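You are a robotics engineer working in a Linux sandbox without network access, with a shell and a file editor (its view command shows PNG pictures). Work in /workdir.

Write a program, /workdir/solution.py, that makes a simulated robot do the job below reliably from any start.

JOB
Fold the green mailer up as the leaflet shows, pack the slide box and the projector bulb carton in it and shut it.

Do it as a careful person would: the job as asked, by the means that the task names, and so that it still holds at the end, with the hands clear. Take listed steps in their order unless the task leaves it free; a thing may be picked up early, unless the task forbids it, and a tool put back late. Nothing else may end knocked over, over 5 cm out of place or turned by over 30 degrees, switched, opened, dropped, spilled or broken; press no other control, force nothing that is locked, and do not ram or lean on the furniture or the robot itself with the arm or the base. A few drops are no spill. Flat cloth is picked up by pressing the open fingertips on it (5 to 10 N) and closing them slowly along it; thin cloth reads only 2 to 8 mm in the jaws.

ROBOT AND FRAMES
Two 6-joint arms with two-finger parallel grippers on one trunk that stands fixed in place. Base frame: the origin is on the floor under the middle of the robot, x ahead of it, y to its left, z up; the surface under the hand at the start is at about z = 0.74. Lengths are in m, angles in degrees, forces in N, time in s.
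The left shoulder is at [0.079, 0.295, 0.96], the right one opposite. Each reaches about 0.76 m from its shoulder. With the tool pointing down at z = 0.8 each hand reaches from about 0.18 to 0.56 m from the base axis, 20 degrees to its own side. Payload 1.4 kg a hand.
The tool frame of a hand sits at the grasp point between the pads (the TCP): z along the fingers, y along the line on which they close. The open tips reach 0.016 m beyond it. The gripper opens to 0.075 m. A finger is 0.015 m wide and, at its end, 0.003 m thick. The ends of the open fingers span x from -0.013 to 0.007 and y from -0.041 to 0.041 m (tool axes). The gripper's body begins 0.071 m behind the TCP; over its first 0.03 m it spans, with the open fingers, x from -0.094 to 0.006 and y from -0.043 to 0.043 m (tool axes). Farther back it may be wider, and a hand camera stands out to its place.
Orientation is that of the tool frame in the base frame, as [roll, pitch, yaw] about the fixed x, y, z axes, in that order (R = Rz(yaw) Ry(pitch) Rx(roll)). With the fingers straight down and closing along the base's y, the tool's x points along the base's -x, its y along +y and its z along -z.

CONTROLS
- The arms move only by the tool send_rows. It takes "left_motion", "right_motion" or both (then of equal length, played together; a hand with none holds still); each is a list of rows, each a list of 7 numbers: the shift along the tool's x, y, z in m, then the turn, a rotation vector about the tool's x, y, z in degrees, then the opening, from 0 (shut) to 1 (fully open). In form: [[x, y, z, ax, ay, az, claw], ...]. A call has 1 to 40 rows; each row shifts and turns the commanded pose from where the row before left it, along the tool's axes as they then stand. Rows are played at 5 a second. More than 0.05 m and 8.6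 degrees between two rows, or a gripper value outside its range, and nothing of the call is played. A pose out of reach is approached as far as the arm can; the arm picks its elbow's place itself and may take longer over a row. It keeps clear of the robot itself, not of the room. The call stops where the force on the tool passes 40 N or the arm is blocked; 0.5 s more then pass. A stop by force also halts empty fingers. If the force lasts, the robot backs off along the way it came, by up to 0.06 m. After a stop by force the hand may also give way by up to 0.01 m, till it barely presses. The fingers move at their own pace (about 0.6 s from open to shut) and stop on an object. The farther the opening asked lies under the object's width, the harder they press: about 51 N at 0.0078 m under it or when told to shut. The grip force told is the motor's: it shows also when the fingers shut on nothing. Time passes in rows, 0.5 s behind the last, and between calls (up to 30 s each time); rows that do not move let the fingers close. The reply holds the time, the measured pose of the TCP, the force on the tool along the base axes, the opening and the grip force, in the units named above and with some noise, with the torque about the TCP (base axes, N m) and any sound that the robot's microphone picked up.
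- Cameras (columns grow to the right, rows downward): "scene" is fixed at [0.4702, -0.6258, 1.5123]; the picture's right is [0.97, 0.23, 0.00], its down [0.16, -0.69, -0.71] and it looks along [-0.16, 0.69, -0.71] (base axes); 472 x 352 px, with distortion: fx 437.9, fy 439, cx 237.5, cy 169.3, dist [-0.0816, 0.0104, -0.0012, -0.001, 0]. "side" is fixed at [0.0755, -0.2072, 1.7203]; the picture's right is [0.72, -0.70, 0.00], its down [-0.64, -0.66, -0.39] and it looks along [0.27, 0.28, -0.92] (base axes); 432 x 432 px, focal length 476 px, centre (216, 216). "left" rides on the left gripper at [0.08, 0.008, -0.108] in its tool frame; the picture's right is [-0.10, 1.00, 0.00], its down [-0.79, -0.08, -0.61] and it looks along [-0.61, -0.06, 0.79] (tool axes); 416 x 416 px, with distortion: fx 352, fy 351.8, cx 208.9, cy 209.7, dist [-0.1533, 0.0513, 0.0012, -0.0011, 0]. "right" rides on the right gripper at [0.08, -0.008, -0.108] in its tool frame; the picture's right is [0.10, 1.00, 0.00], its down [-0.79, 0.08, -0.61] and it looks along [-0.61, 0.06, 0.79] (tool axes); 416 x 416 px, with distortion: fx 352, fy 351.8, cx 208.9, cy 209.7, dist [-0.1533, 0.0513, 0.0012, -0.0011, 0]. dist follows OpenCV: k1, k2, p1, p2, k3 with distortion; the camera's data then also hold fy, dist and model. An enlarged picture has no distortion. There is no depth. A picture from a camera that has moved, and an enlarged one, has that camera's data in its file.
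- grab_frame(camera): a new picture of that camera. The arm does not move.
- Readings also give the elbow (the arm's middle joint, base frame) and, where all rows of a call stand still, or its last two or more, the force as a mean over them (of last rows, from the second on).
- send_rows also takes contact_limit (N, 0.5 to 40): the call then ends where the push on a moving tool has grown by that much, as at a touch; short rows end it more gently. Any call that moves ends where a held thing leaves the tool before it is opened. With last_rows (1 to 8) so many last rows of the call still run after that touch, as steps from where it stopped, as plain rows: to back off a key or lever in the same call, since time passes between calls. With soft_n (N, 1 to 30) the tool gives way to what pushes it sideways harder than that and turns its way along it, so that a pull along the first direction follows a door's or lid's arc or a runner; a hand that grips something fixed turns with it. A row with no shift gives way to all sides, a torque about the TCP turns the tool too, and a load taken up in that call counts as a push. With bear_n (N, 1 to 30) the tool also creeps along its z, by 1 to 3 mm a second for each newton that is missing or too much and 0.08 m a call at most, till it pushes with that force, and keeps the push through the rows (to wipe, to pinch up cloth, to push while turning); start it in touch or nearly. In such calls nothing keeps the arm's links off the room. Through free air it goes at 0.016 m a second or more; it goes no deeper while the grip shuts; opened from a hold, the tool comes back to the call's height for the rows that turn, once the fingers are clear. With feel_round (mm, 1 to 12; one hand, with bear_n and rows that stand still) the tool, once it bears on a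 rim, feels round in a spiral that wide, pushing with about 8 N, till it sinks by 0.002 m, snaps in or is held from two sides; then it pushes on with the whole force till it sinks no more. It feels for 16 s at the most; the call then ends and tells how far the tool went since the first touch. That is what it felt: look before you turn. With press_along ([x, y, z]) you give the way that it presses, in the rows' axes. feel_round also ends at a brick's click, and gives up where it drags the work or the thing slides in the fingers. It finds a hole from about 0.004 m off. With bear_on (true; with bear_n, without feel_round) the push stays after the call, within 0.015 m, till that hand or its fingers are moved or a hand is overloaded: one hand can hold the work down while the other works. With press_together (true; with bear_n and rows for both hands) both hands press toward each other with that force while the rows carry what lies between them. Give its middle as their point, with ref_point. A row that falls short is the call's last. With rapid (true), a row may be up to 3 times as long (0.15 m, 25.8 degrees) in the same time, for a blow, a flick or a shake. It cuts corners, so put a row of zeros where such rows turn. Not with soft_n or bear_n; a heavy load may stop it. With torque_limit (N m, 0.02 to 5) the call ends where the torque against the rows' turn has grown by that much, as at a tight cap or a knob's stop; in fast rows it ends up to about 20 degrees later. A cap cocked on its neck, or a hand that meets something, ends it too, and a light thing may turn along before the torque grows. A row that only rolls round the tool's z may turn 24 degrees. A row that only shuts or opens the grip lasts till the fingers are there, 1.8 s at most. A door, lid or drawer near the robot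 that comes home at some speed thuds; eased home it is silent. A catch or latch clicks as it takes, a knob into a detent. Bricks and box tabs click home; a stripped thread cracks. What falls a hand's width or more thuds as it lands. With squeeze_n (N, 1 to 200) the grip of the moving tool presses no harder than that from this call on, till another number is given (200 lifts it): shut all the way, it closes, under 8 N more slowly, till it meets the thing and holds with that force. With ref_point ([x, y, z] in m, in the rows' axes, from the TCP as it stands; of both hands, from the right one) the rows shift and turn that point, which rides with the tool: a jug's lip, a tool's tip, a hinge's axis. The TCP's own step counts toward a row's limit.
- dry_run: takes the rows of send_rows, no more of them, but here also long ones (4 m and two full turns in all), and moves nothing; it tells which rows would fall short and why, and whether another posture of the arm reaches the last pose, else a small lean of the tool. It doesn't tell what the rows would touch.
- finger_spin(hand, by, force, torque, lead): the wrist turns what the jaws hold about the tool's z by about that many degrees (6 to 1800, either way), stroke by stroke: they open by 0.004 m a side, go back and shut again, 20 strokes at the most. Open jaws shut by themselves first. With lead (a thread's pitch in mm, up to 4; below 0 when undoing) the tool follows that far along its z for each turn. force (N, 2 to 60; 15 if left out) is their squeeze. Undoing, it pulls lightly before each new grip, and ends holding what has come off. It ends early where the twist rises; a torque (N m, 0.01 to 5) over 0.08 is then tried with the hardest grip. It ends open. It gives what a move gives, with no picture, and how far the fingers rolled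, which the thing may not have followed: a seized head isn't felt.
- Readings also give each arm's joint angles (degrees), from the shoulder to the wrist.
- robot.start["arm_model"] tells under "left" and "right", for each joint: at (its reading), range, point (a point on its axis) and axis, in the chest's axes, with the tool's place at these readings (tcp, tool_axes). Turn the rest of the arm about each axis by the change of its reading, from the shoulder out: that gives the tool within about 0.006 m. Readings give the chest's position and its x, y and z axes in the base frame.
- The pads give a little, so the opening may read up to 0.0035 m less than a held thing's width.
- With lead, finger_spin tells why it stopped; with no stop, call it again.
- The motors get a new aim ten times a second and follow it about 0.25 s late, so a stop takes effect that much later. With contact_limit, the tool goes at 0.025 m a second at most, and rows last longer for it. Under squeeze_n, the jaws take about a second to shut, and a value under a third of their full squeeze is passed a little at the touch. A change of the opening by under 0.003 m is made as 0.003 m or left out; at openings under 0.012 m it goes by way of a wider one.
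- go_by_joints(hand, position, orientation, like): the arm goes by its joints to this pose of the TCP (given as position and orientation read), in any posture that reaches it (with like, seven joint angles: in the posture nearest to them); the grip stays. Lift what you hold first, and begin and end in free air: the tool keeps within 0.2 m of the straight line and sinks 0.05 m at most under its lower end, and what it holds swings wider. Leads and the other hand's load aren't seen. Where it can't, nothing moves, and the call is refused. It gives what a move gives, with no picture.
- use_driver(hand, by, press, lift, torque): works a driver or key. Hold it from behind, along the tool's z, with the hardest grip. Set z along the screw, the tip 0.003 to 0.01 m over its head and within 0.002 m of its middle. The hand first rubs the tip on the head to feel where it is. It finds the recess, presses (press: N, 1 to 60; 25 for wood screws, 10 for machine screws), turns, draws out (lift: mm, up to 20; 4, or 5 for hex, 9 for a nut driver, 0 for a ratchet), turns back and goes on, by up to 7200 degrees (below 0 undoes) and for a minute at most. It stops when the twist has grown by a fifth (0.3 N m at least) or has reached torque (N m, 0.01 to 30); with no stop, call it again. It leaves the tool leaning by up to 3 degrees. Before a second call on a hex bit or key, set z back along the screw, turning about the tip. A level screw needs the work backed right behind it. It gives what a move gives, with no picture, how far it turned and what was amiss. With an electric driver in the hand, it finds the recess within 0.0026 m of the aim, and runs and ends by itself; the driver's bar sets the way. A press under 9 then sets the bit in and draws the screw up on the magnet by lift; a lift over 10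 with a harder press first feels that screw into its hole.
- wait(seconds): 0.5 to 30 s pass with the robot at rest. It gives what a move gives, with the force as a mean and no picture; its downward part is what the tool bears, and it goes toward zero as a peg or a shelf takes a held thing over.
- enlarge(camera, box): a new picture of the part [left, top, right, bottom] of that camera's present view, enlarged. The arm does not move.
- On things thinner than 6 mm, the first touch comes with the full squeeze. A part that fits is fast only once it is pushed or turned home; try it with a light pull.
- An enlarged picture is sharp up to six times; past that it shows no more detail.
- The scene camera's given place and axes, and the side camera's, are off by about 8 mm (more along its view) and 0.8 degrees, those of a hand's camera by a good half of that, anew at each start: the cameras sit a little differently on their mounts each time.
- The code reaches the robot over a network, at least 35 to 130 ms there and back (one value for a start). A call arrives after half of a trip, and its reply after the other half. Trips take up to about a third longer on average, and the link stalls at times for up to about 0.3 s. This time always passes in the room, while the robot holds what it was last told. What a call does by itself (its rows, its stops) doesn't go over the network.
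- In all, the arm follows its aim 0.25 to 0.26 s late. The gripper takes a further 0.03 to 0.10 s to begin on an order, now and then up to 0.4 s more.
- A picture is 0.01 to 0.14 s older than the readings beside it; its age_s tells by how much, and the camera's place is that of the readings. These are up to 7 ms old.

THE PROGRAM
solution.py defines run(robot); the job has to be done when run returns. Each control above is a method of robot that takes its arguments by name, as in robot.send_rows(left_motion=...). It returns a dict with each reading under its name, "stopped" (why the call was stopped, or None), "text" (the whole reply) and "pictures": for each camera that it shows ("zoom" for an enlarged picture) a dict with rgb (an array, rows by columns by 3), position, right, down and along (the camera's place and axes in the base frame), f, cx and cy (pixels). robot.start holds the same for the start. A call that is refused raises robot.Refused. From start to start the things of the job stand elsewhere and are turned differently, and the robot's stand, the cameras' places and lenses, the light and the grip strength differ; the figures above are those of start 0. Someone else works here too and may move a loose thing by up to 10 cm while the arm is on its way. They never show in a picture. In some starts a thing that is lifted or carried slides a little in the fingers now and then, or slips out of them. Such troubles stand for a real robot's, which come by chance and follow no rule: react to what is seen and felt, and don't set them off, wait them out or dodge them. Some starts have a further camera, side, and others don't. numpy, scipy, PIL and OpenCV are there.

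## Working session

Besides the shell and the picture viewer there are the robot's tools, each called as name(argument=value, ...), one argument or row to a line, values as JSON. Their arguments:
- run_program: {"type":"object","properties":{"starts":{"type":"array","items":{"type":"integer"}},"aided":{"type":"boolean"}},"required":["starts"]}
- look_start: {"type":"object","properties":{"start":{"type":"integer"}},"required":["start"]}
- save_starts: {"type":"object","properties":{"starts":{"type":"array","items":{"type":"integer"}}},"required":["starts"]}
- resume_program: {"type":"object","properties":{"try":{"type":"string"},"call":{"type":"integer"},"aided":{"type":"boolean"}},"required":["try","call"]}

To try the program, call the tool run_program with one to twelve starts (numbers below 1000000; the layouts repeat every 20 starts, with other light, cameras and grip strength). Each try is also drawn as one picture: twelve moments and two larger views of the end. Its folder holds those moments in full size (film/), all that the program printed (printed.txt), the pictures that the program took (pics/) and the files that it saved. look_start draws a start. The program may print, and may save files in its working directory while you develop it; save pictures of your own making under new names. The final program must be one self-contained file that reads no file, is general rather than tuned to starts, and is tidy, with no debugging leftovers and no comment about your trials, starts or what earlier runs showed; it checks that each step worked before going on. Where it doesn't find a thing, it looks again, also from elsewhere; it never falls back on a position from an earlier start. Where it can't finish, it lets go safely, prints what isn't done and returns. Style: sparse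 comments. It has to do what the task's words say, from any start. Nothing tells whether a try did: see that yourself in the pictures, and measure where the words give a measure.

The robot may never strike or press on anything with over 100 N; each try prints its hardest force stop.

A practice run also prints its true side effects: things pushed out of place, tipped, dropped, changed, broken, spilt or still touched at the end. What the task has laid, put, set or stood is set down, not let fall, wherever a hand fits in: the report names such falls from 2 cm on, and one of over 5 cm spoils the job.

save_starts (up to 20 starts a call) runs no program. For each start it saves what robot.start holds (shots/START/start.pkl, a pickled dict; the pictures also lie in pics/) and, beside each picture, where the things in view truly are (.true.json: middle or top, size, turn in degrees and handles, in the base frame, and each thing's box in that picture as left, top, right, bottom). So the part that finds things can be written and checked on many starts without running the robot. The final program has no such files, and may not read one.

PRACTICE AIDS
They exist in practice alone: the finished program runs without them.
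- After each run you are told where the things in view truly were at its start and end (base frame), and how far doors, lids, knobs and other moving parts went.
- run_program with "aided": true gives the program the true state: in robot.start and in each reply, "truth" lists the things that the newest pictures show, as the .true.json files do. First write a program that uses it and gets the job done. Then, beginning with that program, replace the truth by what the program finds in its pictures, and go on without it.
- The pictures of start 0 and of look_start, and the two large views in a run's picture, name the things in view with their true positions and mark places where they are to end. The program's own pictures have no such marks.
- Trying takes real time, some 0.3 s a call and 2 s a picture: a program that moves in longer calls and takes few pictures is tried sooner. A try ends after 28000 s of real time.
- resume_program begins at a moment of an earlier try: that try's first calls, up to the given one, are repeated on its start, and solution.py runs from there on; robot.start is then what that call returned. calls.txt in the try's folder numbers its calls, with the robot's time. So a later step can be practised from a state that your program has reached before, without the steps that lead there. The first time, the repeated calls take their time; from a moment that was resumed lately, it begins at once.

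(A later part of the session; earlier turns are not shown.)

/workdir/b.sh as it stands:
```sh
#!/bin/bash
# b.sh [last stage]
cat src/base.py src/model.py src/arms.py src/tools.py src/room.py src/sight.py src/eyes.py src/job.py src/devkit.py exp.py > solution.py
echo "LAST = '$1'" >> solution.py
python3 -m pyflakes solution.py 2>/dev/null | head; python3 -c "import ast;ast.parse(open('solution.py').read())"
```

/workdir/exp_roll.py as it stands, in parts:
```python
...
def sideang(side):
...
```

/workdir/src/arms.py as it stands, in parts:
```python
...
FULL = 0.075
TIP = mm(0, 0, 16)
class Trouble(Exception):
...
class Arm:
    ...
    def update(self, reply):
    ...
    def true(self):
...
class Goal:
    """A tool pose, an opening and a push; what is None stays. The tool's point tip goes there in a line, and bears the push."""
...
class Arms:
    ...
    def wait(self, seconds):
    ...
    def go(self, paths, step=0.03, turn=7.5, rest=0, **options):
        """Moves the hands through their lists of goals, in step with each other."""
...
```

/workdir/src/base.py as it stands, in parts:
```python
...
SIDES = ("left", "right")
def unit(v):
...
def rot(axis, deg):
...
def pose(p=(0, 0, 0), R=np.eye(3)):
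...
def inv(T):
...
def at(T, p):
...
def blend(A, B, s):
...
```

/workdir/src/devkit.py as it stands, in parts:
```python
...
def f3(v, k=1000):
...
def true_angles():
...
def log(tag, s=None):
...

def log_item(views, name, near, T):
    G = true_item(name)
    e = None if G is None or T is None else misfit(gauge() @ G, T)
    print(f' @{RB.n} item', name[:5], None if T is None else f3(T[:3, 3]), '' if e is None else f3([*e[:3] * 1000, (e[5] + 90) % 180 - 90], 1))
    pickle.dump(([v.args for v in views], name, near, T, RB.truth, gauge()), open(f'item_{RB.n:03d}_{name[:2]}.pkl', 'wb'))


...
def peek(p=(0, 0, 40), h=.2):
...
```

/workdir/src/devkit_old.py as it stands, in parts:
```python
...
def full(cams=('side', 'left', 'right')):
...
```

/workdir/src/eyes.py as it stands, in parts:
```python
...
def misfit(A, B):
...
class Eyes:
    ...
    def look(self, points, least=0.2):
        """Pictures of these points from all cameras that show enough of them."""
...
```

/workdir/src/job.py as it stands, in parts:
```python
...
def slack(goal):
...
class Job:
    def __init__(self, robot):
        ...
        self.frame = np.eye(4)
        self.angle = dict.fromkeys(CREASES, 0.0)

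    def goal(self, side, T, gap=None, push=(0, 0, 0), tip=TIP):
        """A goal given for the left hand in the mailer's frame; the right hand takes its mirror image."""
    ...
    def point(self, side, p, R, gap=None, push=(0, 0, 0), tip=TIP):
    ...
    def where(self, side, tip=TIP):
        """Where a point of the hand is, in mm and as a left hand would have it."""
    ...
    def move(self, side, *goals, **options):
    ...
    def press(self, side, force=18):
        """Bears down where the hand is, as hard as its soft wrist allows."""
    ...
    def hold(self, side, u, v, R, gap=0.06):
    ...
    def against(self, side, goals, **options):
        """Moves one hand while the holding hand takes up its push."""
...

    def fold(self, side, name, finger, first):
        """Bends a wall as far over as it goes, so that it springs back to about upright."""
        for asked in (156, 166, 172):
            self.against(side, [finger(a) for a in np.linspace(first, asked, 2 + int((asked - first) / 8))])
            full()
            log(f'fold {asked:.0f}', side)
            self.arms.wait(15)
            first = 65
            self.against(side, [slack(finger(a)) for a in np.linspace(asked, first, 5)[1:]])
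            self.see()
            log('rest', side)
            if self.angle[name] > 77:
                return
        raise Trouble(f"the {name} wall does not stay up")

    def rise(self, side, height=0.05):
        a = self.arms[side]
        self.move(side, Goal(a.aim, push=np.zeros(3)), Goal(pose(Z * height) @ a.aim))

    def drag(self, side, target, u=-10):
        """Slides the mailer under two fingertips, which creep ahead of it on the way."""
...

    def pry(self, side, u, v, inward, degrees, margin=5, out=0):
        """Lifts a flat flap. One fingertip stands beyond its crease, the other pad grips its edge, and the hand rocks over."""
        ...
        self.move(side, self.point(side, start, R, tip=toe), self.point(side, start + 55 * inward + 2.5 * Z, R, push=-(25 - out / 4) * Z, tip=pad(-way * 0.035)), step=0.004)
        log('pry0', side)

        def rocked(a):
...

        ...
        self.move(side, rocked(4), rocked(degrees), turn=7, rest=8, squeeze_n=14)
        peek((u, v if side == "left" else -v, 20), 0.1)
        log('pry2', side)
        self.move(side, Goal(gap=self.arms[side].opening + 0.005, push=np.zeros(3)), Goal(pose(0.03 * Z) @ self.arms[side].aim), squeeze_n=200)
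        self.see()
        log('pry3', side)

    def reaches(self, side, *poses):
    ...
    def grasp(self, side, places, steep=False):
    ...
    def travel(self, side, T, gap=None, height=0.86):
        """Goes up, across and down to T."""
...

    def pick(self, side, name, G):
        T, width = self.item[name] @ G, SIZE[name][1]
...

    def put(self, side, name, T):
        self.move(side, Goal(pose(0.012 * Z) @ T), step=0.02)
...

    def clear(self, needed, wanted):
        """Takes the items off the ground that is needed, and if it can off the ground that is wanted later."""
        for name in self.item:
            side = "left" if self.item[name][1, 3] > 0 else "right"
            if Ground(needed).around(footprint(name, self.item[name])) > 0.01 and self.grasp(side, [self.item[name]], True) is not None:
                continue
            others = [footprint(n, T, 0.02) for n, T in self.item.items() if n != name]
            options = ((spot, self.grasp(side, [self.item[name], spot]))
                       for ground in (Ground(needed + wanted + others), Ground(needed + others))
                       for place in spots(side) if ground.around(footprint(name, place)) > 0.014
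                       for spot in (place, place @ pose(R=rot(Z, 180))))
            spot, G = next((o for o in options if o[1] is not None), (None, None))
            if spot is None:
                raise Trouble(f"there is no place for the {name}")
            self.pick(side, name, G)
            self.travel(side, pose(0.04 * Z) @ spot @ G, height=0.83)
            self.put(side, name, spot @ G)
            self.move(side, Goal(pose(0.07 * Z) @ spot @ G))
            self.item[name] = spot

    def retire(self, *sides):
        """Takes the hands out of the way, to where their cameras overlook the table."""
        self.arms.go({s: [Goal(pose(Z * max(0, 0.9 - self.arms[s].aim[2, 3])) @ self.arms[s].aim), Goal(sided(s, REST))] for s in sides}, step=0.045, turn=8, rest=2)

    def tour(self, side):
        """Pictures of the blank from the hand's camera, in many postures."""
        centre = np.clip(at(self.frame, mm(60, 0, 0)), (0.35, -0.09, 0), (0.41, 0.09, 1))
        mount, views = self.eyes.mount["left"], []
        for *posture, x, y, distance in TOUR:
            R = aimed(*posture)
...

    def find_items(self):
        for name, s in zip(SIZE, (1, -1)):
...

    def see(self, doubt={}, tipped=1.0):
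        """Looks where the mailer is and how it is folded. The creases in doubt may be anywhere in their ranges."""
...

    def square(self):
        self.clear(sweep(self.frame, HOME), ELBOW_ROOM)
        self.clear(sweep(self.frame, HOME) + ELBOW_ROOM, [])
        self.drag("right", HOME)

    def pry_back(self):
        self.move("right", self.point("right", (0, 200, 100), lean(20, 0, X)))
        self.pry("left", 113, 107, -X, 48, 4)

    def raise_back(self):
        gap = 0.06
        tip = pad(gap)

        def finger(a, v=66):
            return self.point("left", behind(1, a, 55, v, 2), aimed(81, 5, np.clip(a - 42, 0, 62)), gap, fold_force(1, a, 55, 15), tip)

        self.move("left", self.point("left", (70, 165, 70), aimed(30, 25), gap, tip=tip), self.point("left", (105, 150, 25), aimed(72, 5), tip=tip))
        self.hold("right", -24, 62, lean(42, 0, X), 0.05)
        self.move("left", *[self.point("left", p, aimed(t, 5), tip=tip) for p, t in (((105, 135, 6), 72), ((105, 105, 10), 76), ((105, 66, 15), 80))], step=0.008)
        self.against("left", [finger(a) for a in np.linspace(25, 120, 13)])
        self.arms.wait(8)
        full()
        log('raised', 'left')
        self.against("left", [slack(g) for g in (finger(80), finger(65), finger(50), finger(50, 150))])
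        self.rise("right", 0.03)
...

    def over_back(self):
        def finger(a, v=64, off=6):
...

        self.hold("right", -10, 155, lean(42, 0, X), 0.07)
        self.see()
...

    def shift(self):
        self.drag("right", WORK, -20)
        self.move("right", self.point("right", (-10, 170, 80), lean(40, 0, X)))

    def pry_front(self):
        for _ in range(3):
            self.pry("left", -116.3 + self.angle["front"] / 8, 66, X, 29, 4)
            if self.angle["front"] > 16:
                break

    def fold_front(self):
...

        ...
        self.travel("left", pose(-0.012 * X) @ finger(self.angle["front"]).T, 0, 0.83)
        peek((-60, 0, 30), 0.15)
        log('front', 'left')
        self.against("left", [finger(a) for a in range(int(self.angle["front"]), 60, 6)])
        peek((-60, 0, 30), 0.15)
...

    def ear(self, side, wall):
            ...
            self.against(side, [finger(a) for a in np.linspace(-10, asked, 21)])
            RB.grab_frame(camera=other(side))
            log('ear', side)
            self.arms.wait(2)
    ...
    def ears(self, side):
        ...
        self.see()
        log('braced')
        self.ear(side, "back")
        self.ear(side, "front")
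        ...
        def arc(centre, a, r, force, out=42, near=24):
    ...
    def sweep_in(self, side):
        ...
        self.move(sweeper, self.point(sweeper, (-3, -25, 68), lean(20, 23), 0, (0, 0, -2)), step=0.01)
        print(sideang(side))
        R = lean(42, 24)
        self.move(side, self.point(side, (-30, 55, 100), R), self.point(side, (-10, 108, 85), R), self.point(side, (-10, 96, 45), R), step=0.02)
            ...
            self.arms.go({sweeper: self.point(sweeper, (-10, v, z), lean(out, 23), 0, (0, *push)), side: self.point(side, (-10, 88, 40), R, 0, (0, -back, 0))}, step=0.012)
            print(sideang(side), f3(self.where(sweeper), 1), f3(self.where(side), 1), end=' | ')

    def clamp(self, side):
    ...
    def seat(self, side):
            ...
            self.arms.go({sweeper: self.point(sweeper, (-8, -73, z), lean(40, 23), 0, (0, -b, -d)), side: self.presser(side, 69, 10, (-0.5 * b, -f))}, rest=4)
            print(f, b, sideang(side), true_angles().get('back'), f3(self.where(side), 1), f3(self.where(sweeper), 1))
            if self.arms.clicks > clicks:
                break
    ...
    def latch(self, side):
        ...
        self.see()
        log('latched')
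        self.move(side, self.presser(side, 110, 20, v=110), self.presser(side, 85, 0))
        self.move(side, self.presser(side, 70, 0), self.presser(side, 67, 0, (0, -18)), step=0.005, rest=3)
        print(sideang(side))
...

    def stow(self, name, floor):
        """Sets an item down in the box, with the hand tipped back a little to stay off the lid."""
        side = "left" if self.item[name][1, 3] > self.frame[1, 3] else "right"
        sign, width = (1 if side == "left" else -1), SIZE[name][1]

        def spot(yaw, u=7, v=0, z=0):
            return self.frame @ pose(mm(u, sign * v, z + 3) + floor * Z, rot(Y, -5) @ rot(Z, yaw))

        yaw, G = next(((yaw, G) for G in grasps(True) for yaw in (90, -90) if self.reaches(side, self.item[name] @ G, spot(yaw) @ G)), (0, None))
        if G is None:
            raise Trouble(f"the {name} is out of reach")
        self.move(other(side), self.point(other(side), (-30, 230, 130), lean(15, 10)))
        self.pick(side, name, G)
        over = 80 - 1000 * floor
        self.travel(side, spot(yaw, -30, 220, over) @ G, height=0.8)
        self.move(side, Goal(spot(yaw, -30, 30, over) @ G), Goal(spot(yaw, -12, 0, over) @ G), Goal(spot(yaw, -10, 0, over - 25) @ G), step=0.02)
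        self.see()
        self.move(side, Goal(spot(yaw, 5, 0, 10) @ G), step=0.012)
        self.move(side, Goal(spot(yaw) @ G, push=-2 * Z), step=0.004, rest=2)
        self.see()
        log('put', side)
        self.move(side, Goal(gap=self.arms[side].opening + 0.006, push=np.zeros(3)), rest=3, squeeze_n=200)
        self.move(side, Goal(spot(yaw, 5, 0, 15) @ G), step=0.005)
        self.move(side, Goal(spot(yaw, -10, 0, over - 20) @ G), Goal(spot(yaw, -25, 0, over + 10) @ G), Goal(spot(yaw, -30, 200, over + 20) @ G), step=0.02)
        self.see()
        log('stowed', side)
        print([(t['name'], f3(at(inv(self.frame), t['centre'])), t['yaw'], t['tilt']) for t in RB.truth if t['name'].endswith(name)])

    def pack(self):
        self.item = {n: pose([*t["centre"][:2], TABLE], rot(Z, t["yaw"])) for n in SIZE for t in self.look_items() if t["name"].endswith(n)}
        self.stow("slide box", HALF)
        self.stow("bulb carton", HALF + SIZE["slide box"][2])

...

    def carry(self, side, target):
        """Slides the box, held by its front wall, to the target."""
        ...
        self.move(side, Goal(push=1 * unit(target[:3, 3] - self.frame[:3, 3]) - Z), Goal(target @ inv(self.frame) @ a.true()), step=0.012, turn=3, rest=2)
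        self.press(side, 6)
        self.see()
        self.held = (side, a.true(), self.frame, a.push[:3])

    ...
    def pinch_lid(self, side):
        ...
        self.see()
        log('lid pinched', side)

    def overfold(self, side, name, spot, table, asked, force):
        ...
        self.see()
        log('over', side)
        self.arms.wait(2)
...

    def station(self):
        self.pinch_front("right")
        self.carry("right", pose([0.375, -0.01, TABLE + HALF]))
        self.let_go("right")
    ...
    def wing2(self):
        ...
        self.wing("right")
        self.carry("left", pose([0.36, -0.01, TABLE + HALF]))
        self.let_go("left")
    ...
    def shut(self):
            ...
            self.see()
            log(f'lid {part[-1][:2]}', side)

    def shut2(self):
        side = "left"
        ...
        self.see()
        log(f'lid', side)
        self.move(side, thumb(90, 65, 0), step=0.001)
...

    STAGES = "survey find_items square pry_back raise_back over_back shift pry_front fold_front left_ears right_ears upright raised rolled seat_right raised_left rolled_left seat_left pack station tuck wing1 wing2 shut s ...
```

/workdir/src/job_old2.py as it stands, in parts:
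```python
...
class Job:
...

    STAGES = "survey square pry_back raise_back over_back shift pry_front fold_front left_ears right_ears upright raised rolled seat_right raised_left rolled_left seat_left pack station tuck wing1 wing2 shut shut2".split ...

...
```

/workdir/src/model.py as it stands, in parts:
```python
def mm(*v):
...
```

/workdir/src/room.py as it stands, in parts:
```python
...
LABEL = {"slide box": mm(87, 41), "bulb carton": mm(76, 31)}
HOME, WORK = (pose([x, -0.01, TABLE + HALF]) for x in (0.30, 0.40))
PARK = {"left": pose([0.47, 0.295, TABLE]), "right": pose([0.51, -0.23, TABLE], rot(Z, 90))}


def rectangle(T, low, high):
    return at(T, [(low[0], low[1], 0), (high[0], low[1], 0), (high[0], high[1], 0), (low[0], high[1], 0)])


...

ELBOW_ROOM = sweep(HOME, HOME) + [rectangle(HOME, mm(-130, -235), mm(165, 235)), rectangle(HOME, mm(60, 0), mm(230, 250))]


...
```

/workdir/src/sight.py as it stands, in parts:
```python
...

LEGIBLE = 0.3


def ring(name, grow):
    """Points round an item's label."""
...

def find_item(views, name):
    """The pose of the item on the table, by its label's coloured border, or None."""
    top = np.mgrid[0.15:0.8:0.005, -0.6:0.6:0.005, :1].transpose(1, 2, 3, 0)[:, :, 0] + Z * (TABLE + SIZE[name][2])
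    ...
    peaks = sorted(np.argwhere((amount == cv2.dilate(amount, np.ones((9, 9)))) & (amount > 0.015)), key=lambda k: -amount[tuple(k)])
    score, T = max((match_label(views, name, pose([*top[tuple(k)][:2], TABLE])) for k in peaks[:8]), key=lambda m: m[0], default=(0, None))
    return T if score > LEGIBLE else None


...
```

```bash
cd /workdir && python3 - <<'E'
s=open('src/sight.py').read()
s=s.replace('''def find_item(views, name):
    """The pose of the item on the table, by its label's coloured border, or None."""''','''def candidates(views, name):
    """Poses on the table where the item's colour shows, the likeliest first."""''')
s=s.replace('''    score, T = max((match_label(views, name, pose([*top[tuple(k)][:2], TABLE])) for k in peaks[:8]), key=lambda m: m[0], default=(0, None))
    return T if score > LEGIBLE else None
''','''    matches = [match_label(views, name, pose([*top[tuple(k)][:2], TABLE])) for k in peaks[:8]]
    return [T for score, T in sorted(matches, key=lambda m: -m[0]) if score > 0.06]
''')
s=s.replace("LEGIBLE = 0.3\n\n\n","")
open('src/sight.py','w').write(s)

s=open('src/room.py').read()
s=s.replace('''HOME, WORK = (pose([x, -0.01, TABLE + HALF]) for x in (0.30, 0.40))
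''','''LENGTH = 0.2746
''').replace('''

def rectangle(''','''

def station(x):
    return pose([x, -0.01, TABLE + HALF])


def rectangle(''').replace('''ELBOW_ROOM = sweep(HOME, HOME) + [rectangle(HOME, mm(-130, -235), mm(165, 235)), rectangle(HOME, mm(60, 0), mm(230, 250))]
''','''ELBOW_ROOM = sweep(station(0.27), station(0.3)) + [rectangle(station(0.3), mm(-130, -235), mm(165, 235)), rectangle(station(0.3), mm(60, 0), mm(230, 250))]
''')
open('src/room.py','w').write(s)

s=open('src/job.py').read()
def sub(a,b,new):
    global s
    i=s.index(a); j=s.index(b,i); s=s[:i]+new+s[j:]
def rep(a,b,n=1):
    global s
    assert s.count(a)>=1,a
    s=s.replace(a,b) if n==0 else s.replace(a,b,n)
rep("self.angle = dict.fromkeys(CREASES, 0.0)\n","self.angle = dict.fromkeys(CREASES, 0.0)\n        self.item = {}\n")
sub("    def fold(","    def rise(",'''    def fold(self, side, name, finger, first):
        """Bends a wall as far over as it goes, so that it springs back to about upright."""
        for asked in (156, 166, 172):
            self.against(side, [finger(a) for a in np.linspace(first, asked, 2 + int((asked - first) / 8))])
            log(f'fold {asked:.0f}', side)
            self.arms.wait(15)
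            first = 65
            self.against(side, [slack(finger(a)) for a in np.linspace(asked, first, 5)[1:]])
            self.see({name: (20, 100)})
            if self.angle[name] > 77:
                return
        raise Trouble(f"the {name} wall does not stay up")

''')
sub("    def drag(","    def pry(",'''    def slide(self, target):
        """One stroke of two fingertips that slide the mailer toward the target. They creep ahead of it on the way."""
        flanks = mm((0, 135, 0), (0, -135, 0))
        share = min(1, 0.125 / np.linalg.norm(at(target, flanks) - at(self.frame, flanks), axis=1).max())
        goal, beyond = (blend(self.frame, target, share * gain) for gain in (1, 1.33))
        strokes = {}
        for s, sign in zip(SIDES, (1, -1)):
            for spot in mm((-15, 135, 1), (20, 125, 1), (35, 110, 1), (70, 102, 1)) * (1, sign, 1):
                spot = spot - (at(inv(goal) @ beyond, spot) - spot) / 2
                strokes[s] = at(self.frame, spot), at(beyond, spot)
                if min(p[0] for p in strokes[s]) > 0.235:
                    break

        def both(end, up=0.0, down=0.0, pull=0.0):
            return {s: Goal(pose(p[end] + up * Z) @ sided(s, placed((0, 0, 0), lean(15, 0, X))), 0, pull * unit(p[1] - p[0]) - down * Z) for s, p in strokes.items()}

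        for s, g in both(0, 0.02).items():
            self.travel(s, g.T, 0, 0.8)
        self.arms.go(both(0, 0.002), step=0.005)
        self.arms.go(both(0, 0, 7))
        self.arms.go({s: [g, both(1, 0, 7, 3)[s]] for s, g in both(0, 0, 7, 3).items()}, step=0.012, rest=1)
        for s in SIDES: log('slid', s)
        self.arms.go({s: Goal(pose((at(a.true(), TIP) - at(a.aim, TIP)) * [1, 1, 0]) @ a.aim, push=-4 * Z) for s, a in self.arms.arm.items()})
        self.arms.go({s: [Goal(push=0 * Z), Goal(pose(0.035 * Z) @ a.aim)] for s, a in self.arms.arm.items()})
        self.frame = goal
        self.see()

    def drag(self, target):
        for attempt in range(7):
            miss = misfit(self.frame, target)
            if max(np.linalg.norm(miss[:2]) / 0.008, abs(miss[5]) / 2.5) < max(1, attempt / 3):
                return
            self.slide(target)
        raise Trouble("the mailer does not slide into place")

''')
rep('''        peek((u, v if side == "left" else -v, 20), 0.1)\n''','')
rep('''squeeze_n=200)
        self.see()
        log('pry3', side)
''','''squeeze_n=200)
''')
rep("        log('pry0', side)\n","")
sub("    def pick(","    def put(",'''    def spot_item(self, name, near):
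        """Takes a close look whether the item is about there, and notes its pose if so."""
        views = self.eyes.look(rectangle(near @ pose(SIZE[name][2] * Z), mm(-70, -70), mm(70, 70)), 0.3)
        score, T = match_label(views, name, near)
        log_item(views, name, near, T, score)
        if score > 0.4:
            self.item[name] = T
        return score > 0.4

    def find(self, name):
        """Looks for an item where it was, then all over the table, then from other places."""
        if name in self.item and self.spot_item(name, self.item[name]):
            return
        for y in (None, 300, 80):
            for side in SIDES if name == "slide box" else SIDES[::-1]:
                if y:
                    self.retire(other(side))
                    self.travel(side, sided(side, placed((300, y, 930), lean(0, 12))), 0)
                    self.arms.wait(0.5)
                half = np.mgrid[0.25:0.7:5j, -0.05:0.5:5j, TABLE:TABLE:1j].reshape(3, -1).T * (1, 1 if side == "left" else -1, 1)
                if any(self.spot_item(name, T) for T in candidates(self.eyes.look(half, 0.15), name)[:3]):
                    return
        raise Trouble(f"the {name} is not found")

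    def pick(self, name, plan):
        """Takes an item up. The plan gives the hand, the grasp and the place to go to for the pose that the item has."""
        width = SIZE[name][1]
        for _ in range(6):
            side, G, place = plan(self.item[name])
            was = self.item[name]
            self.travel(side, pose(0.045 * Z) @ was @ G, min(FULL, width + 0.03))
            self.find(name)
            moved = misfit(was, self.item[name])
            if np.linalg.norm(moved[:2]) > 0.012 or abs(moved[5]) > 10 or np.linalg.norm(self.arms[side].aim[:2, 3] - was[:2, 3]) > 0.03:
                continue
            T = self.item[name] @ G
            self.move(side, Goal(pose(0.03 * Z) @ T), Goal(T), step=0.01)
            self.move(side, Goal(gap=0), rest=7, squeeze_n=20)
            log('picked', side)
            if abs(self.arms[side].opening - width) < 0.005:
                return side, G, place
            self.move(side, Goal(gap=FULL), Goal(pose(0.08 * Z) @ T), rest=1, squeeze_n=200)
            self.find(name)
        raise Trouble(f"the {name} cannot be picked up")

''')
sub("    def clear(","    def retire(",'''    def clear(self, needed, wanted):
        """Takes the items off the ground that is needed, and if it can off the ground that is wanted later."""
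        def parking(T):
            side = "left" if T[1, 3] > 0 else "right"
            others = [footprint(n, P, 0.02) for n, P in self.item.items() if n != name]
            for ground in (Ground(needed + wanted + others), Ground(needed + others)):
                for place in spots(side):
                    if ground.around(footprint(name, place)) > 0.014:
                        for spot in (place, place @ pose(R=rot(Z, 180))):
                            G = self.grasp(side, [T, spot])
                            if G is not None:
                                return side, G, spot
            raise Trouble(f"there is no place for the {name}")

        for name in SIZE:
            for _ in range(4):
                T = self.item[name]
                if Ground(needed).around(footprint(name, T)) > 0.008 and self.grasp("left" if T[1, 3] > 0 else "right", [T], True) is not None:
                    break
                side, G, spot = self.pick(name, parking)
                self.travel(side, pose(0.035 * Z) @ spot @ G, height=0.8)
                self.put(side, name, spot @ G)
                self.move(side, Goal(pose(0.07 * Z) @ spot @ G))
                self.item[name] = spot
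                self.find(name)
            else:
                raise Trouble(f"the {name} stays in the way")

''')
sub("    def find_items(","    def see(","")
sub("    def square(","    def raise_back(",'''    def square(self):
        """Clears the table and slides the blank in front of the robot, little farther out than it has reached so far."""
        home = station(np.clip(at(self.frame, RIM)[:, 0].max() + 0.008 - LENGTH, 0.27, 0.305))
        for name in SIZE:
            self.find(name)
        self.clear(sweep(self.frame, home), ELBOW_ROOM)
        self.clear(sweep(self.frame, home) + ELBOW_ROOM, [])
        self.see()
        self.drag(home)

    def pry_back(self):
        self.move("right", self.point("right", (0, 200, 100), lean(20, 0, X)))
        for _ in range(4):
            self.pry("left", 113 - self.angle["back"] / 8, 107, -X, 48, 4)
            self.see({"back": (0, 50)})
            if self.angle["back"] > 14:
                return
        raise Trouble("the back wall does not come up")

''')
rep('''        full()
        log('raised', 'left')''','''        log('raised', 'left')''')
rep('''        self.see()
        log('out', 'left')

    def over_back''','''        self.see({"back": (10, 90)})

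    def over_back''')
rep('''        self.hold("right", -10, 155, lean(42, 0, X), 0.07)''','''        if self.frame[0, 3] < 0.293:
            self.drag(station(0.315))
        self.hold("right", -10, 155, lean(42, 0, X), 0.07)''')
rep('self.drag("right", WORK, -20)','self.drag(station(0.4))')
rep('''X, 29, 4)
''','''X, 29, 4)
            self.see({"front": (0, 50)})
''')
rep("        peek((-60, 0, 30), 0.15)\n        log('front', 'left')\n","",0)
rep('''        self.see()
        log('out', 'left')
''','')
rep("            RB.grab_frame(camera=other(side))\n","")
rep('''            self.see()
            log('rest')

    def ears''','''            self.see({f"{side} {wall} ear": (0, 130), wall: (50, 90)})

    def ears''')
rep("        log('braced')\n","")
rep('''        self.see()
        log('upright', side)''','''        self.angle["front"] = 89
        self.see()''')
rep('''        self.see()
        log('propped', side)''','''        self.see({"back": (60, 92)})''')
rep('''        self.see()
        log('tipped', side)
''','')
rep('''        self.see()
        log('under', side)
''','''        self.angle.update({side + " outer": 9, side + " top": 5, side + " inner": 5})
        self.see({side + " outer": (0, 20)})
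''')
rep('''        self.see()
        log('stood', side)
        for a in range(90, 166, 15):
            self.against(side, [arc((83.3, 65), a, 51, 2)])
            print(sideang(side), end=' | ')
        self.see()
        log('raised', side)
''','''        self.against(side, [arc((83.3, 65), a, 51, 2) for a in range(90, 166, 15)])
        self.angle.update({side + " outer": 90, side + " top": 72, side + " inner": 12})
        self.see({side + " outer": (0, 100), side + " top": (0, 100)})
''')
rep("        print(sideang(side))\n","",0)
rep('''        self.see()
        log('handed', side)''','''        self.see({side + " top": (40, 110)})''')
rep("            print(sideang(side), f3(self.where(sweeper), 1), f3(self.where(side), 1), end=' | ')\n","            log('in', sweeper)\n",0)
rep('''        self.see()
        log('held', side)''','''        self.angle.update({side + " top": 81, side + " inner": 95})
        self.see()''')
rep("            print(f, b, sideang(side), true_angles().get('back'), f3(self.where(side), 1), f3(self.where(sweeper), 1))\n","            log(f'seat {f} {self.arms.clicks}', side)\n")
rep("        log('latched')\n","")
rep('''        self.see()
        log('pressed', side)''','''        self.angle.update({side + " top": 92, side + " inner": 88})
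        self.see()''')
rep("(0, -18)), step=0.005, rest=3)","(0, -15)), step=0.005, rest=3)")
sub("    def stow(","    def carry(",'''    def stow(self, name, floor):
        """Sets an item down in the box, with the hand tipped back a little to stay off the lid."""
        def spot(yaw, u=7, v=0, z=0):
            return self.frame @ pose(mm(u, v, z + 3) + floor * Z, rot(Y, -5) @ rot(Z, yaw))

        def plan(T):
            side = "left" if T[1, 3] > self.frame[1, 3] else "right"
            self.move(other(side), self.point(other(side), (-30, 230, 130), lean(15, 10)))
            for G in grasps(True):
                for yaw in (90, -90):
                    if self.reaches(side, T @ G, spot(yaw) @ G):
                        return side, G, yaw
            raise Trouble(f"the {name} is out of reach")

        side, G, yaw = self.pick(name, plan)
        sign, over = (1 if side == "left" else -1), 80 - 1000 * floor
        self.travel(side, spot(yaw, -30, sign * 220, over) @ G, height=0.8)
        self.move(side, Goal(spot(yaw, -30, sign * 30, over) @ G), Goal(spot(yaw, -12, 0, over) @ G), Goal(spot(yaw, -10, 0, over - 25) @ G), step=0.02)
        self.move(side, Goal(spot(yaw, 5, 0, 10) @ G), step=0.012)
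        self.move(side, Goal(spot(yaw) @ G, push=-2 * Z), step=0.004, rest=2)
        log('put', side)
        self.move(side, Goal(gap=self.arms[side].opening + 0.006, push=np.zeros(3)), rest=3, squeeze_n=200)
        self.move(side, Goal(spot(yaw, 5, 0, 15) @ G), step=0.005)
        self.move(side, Goal(spot(yaw, -10, 0, over - 20) @ G), Goal(spot(yaw, -25, 0, over + 10) @ G), Goal(spot(yaw, -30, sign * 200, over + 20) @ G), step=0.02)
        self.see()
        self.spot_item(name, self.frame @ pose(mm(4, 0, 0) + floor * Z, rot(Z, 90)))

    def pack(self):
        self.stow("slide box", HALF)
        self.stow("bulb carton", HALF + SIZE["slide box"][2])

''')
rep('''        self.press(side, 6)
        self.see()''','''        self.press(side, 6)
        self.frame = target
        self.see()''')
rep("        log('lid pinched', side)\n","")
rep('''        self.see()
        log('over', side)''','''        log('over', side)''')
rep('''        self.see()
        log('rest')
''','''        self.see({name.replace("left", side): (0, 130)})
''')
rep("pose([0.375, -0.01, TABLE + HALF])","station(0.375)"); rep("pose([0.36, -0.01, TABLE + HALF])","station(0.36)")
rep("def station(self)","def place(self)"); rep("pack station tuck","pack place tuck"); rep("survey find_items square","survey square")
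rep('''        self.see()
        log('fork', side)''','''        self.angle["tuck"] = 102
        self.see({"lid": (0, 20)})''')
rep('''            self.see()
            log(f'lid {part[-1][:2]}', side)''','''            log(f'lid {part[-1][:2]}', side)
        self.angle["tuck"] = 106
        self.see({"lid": (40, 95)})''')
rep('''        self.see()
        log('loose', side)''','''        self.angle["tuck"] = 92
        self.see({"lid": (40, 95)})''')
rep('''        self.see()
        log(f'lid', side)''','''        log(f'lid', side)''')
rep('''        self.see()
        log('free', side)''','''        self.see({"lid": (0, 95)})''')
open('src/job.py','w').write(s)
s=open('src/devkit.py').read()
rep("def log_item(views, name, near, T):","def log_item(views, name, near, T, score):")
rep("print(f' @{RB.n} item', name[:5], None","print(f' @{RB.n} item', name[:5], f'{score:.2f}', None")
open('src/devkit.py','w').write(s)
E
grep -n "HOME\|WORK\|full()\|sideang\|RB\." src/job.py src/room.py; ./b.sh fold_front
```

```text
(no output)
```

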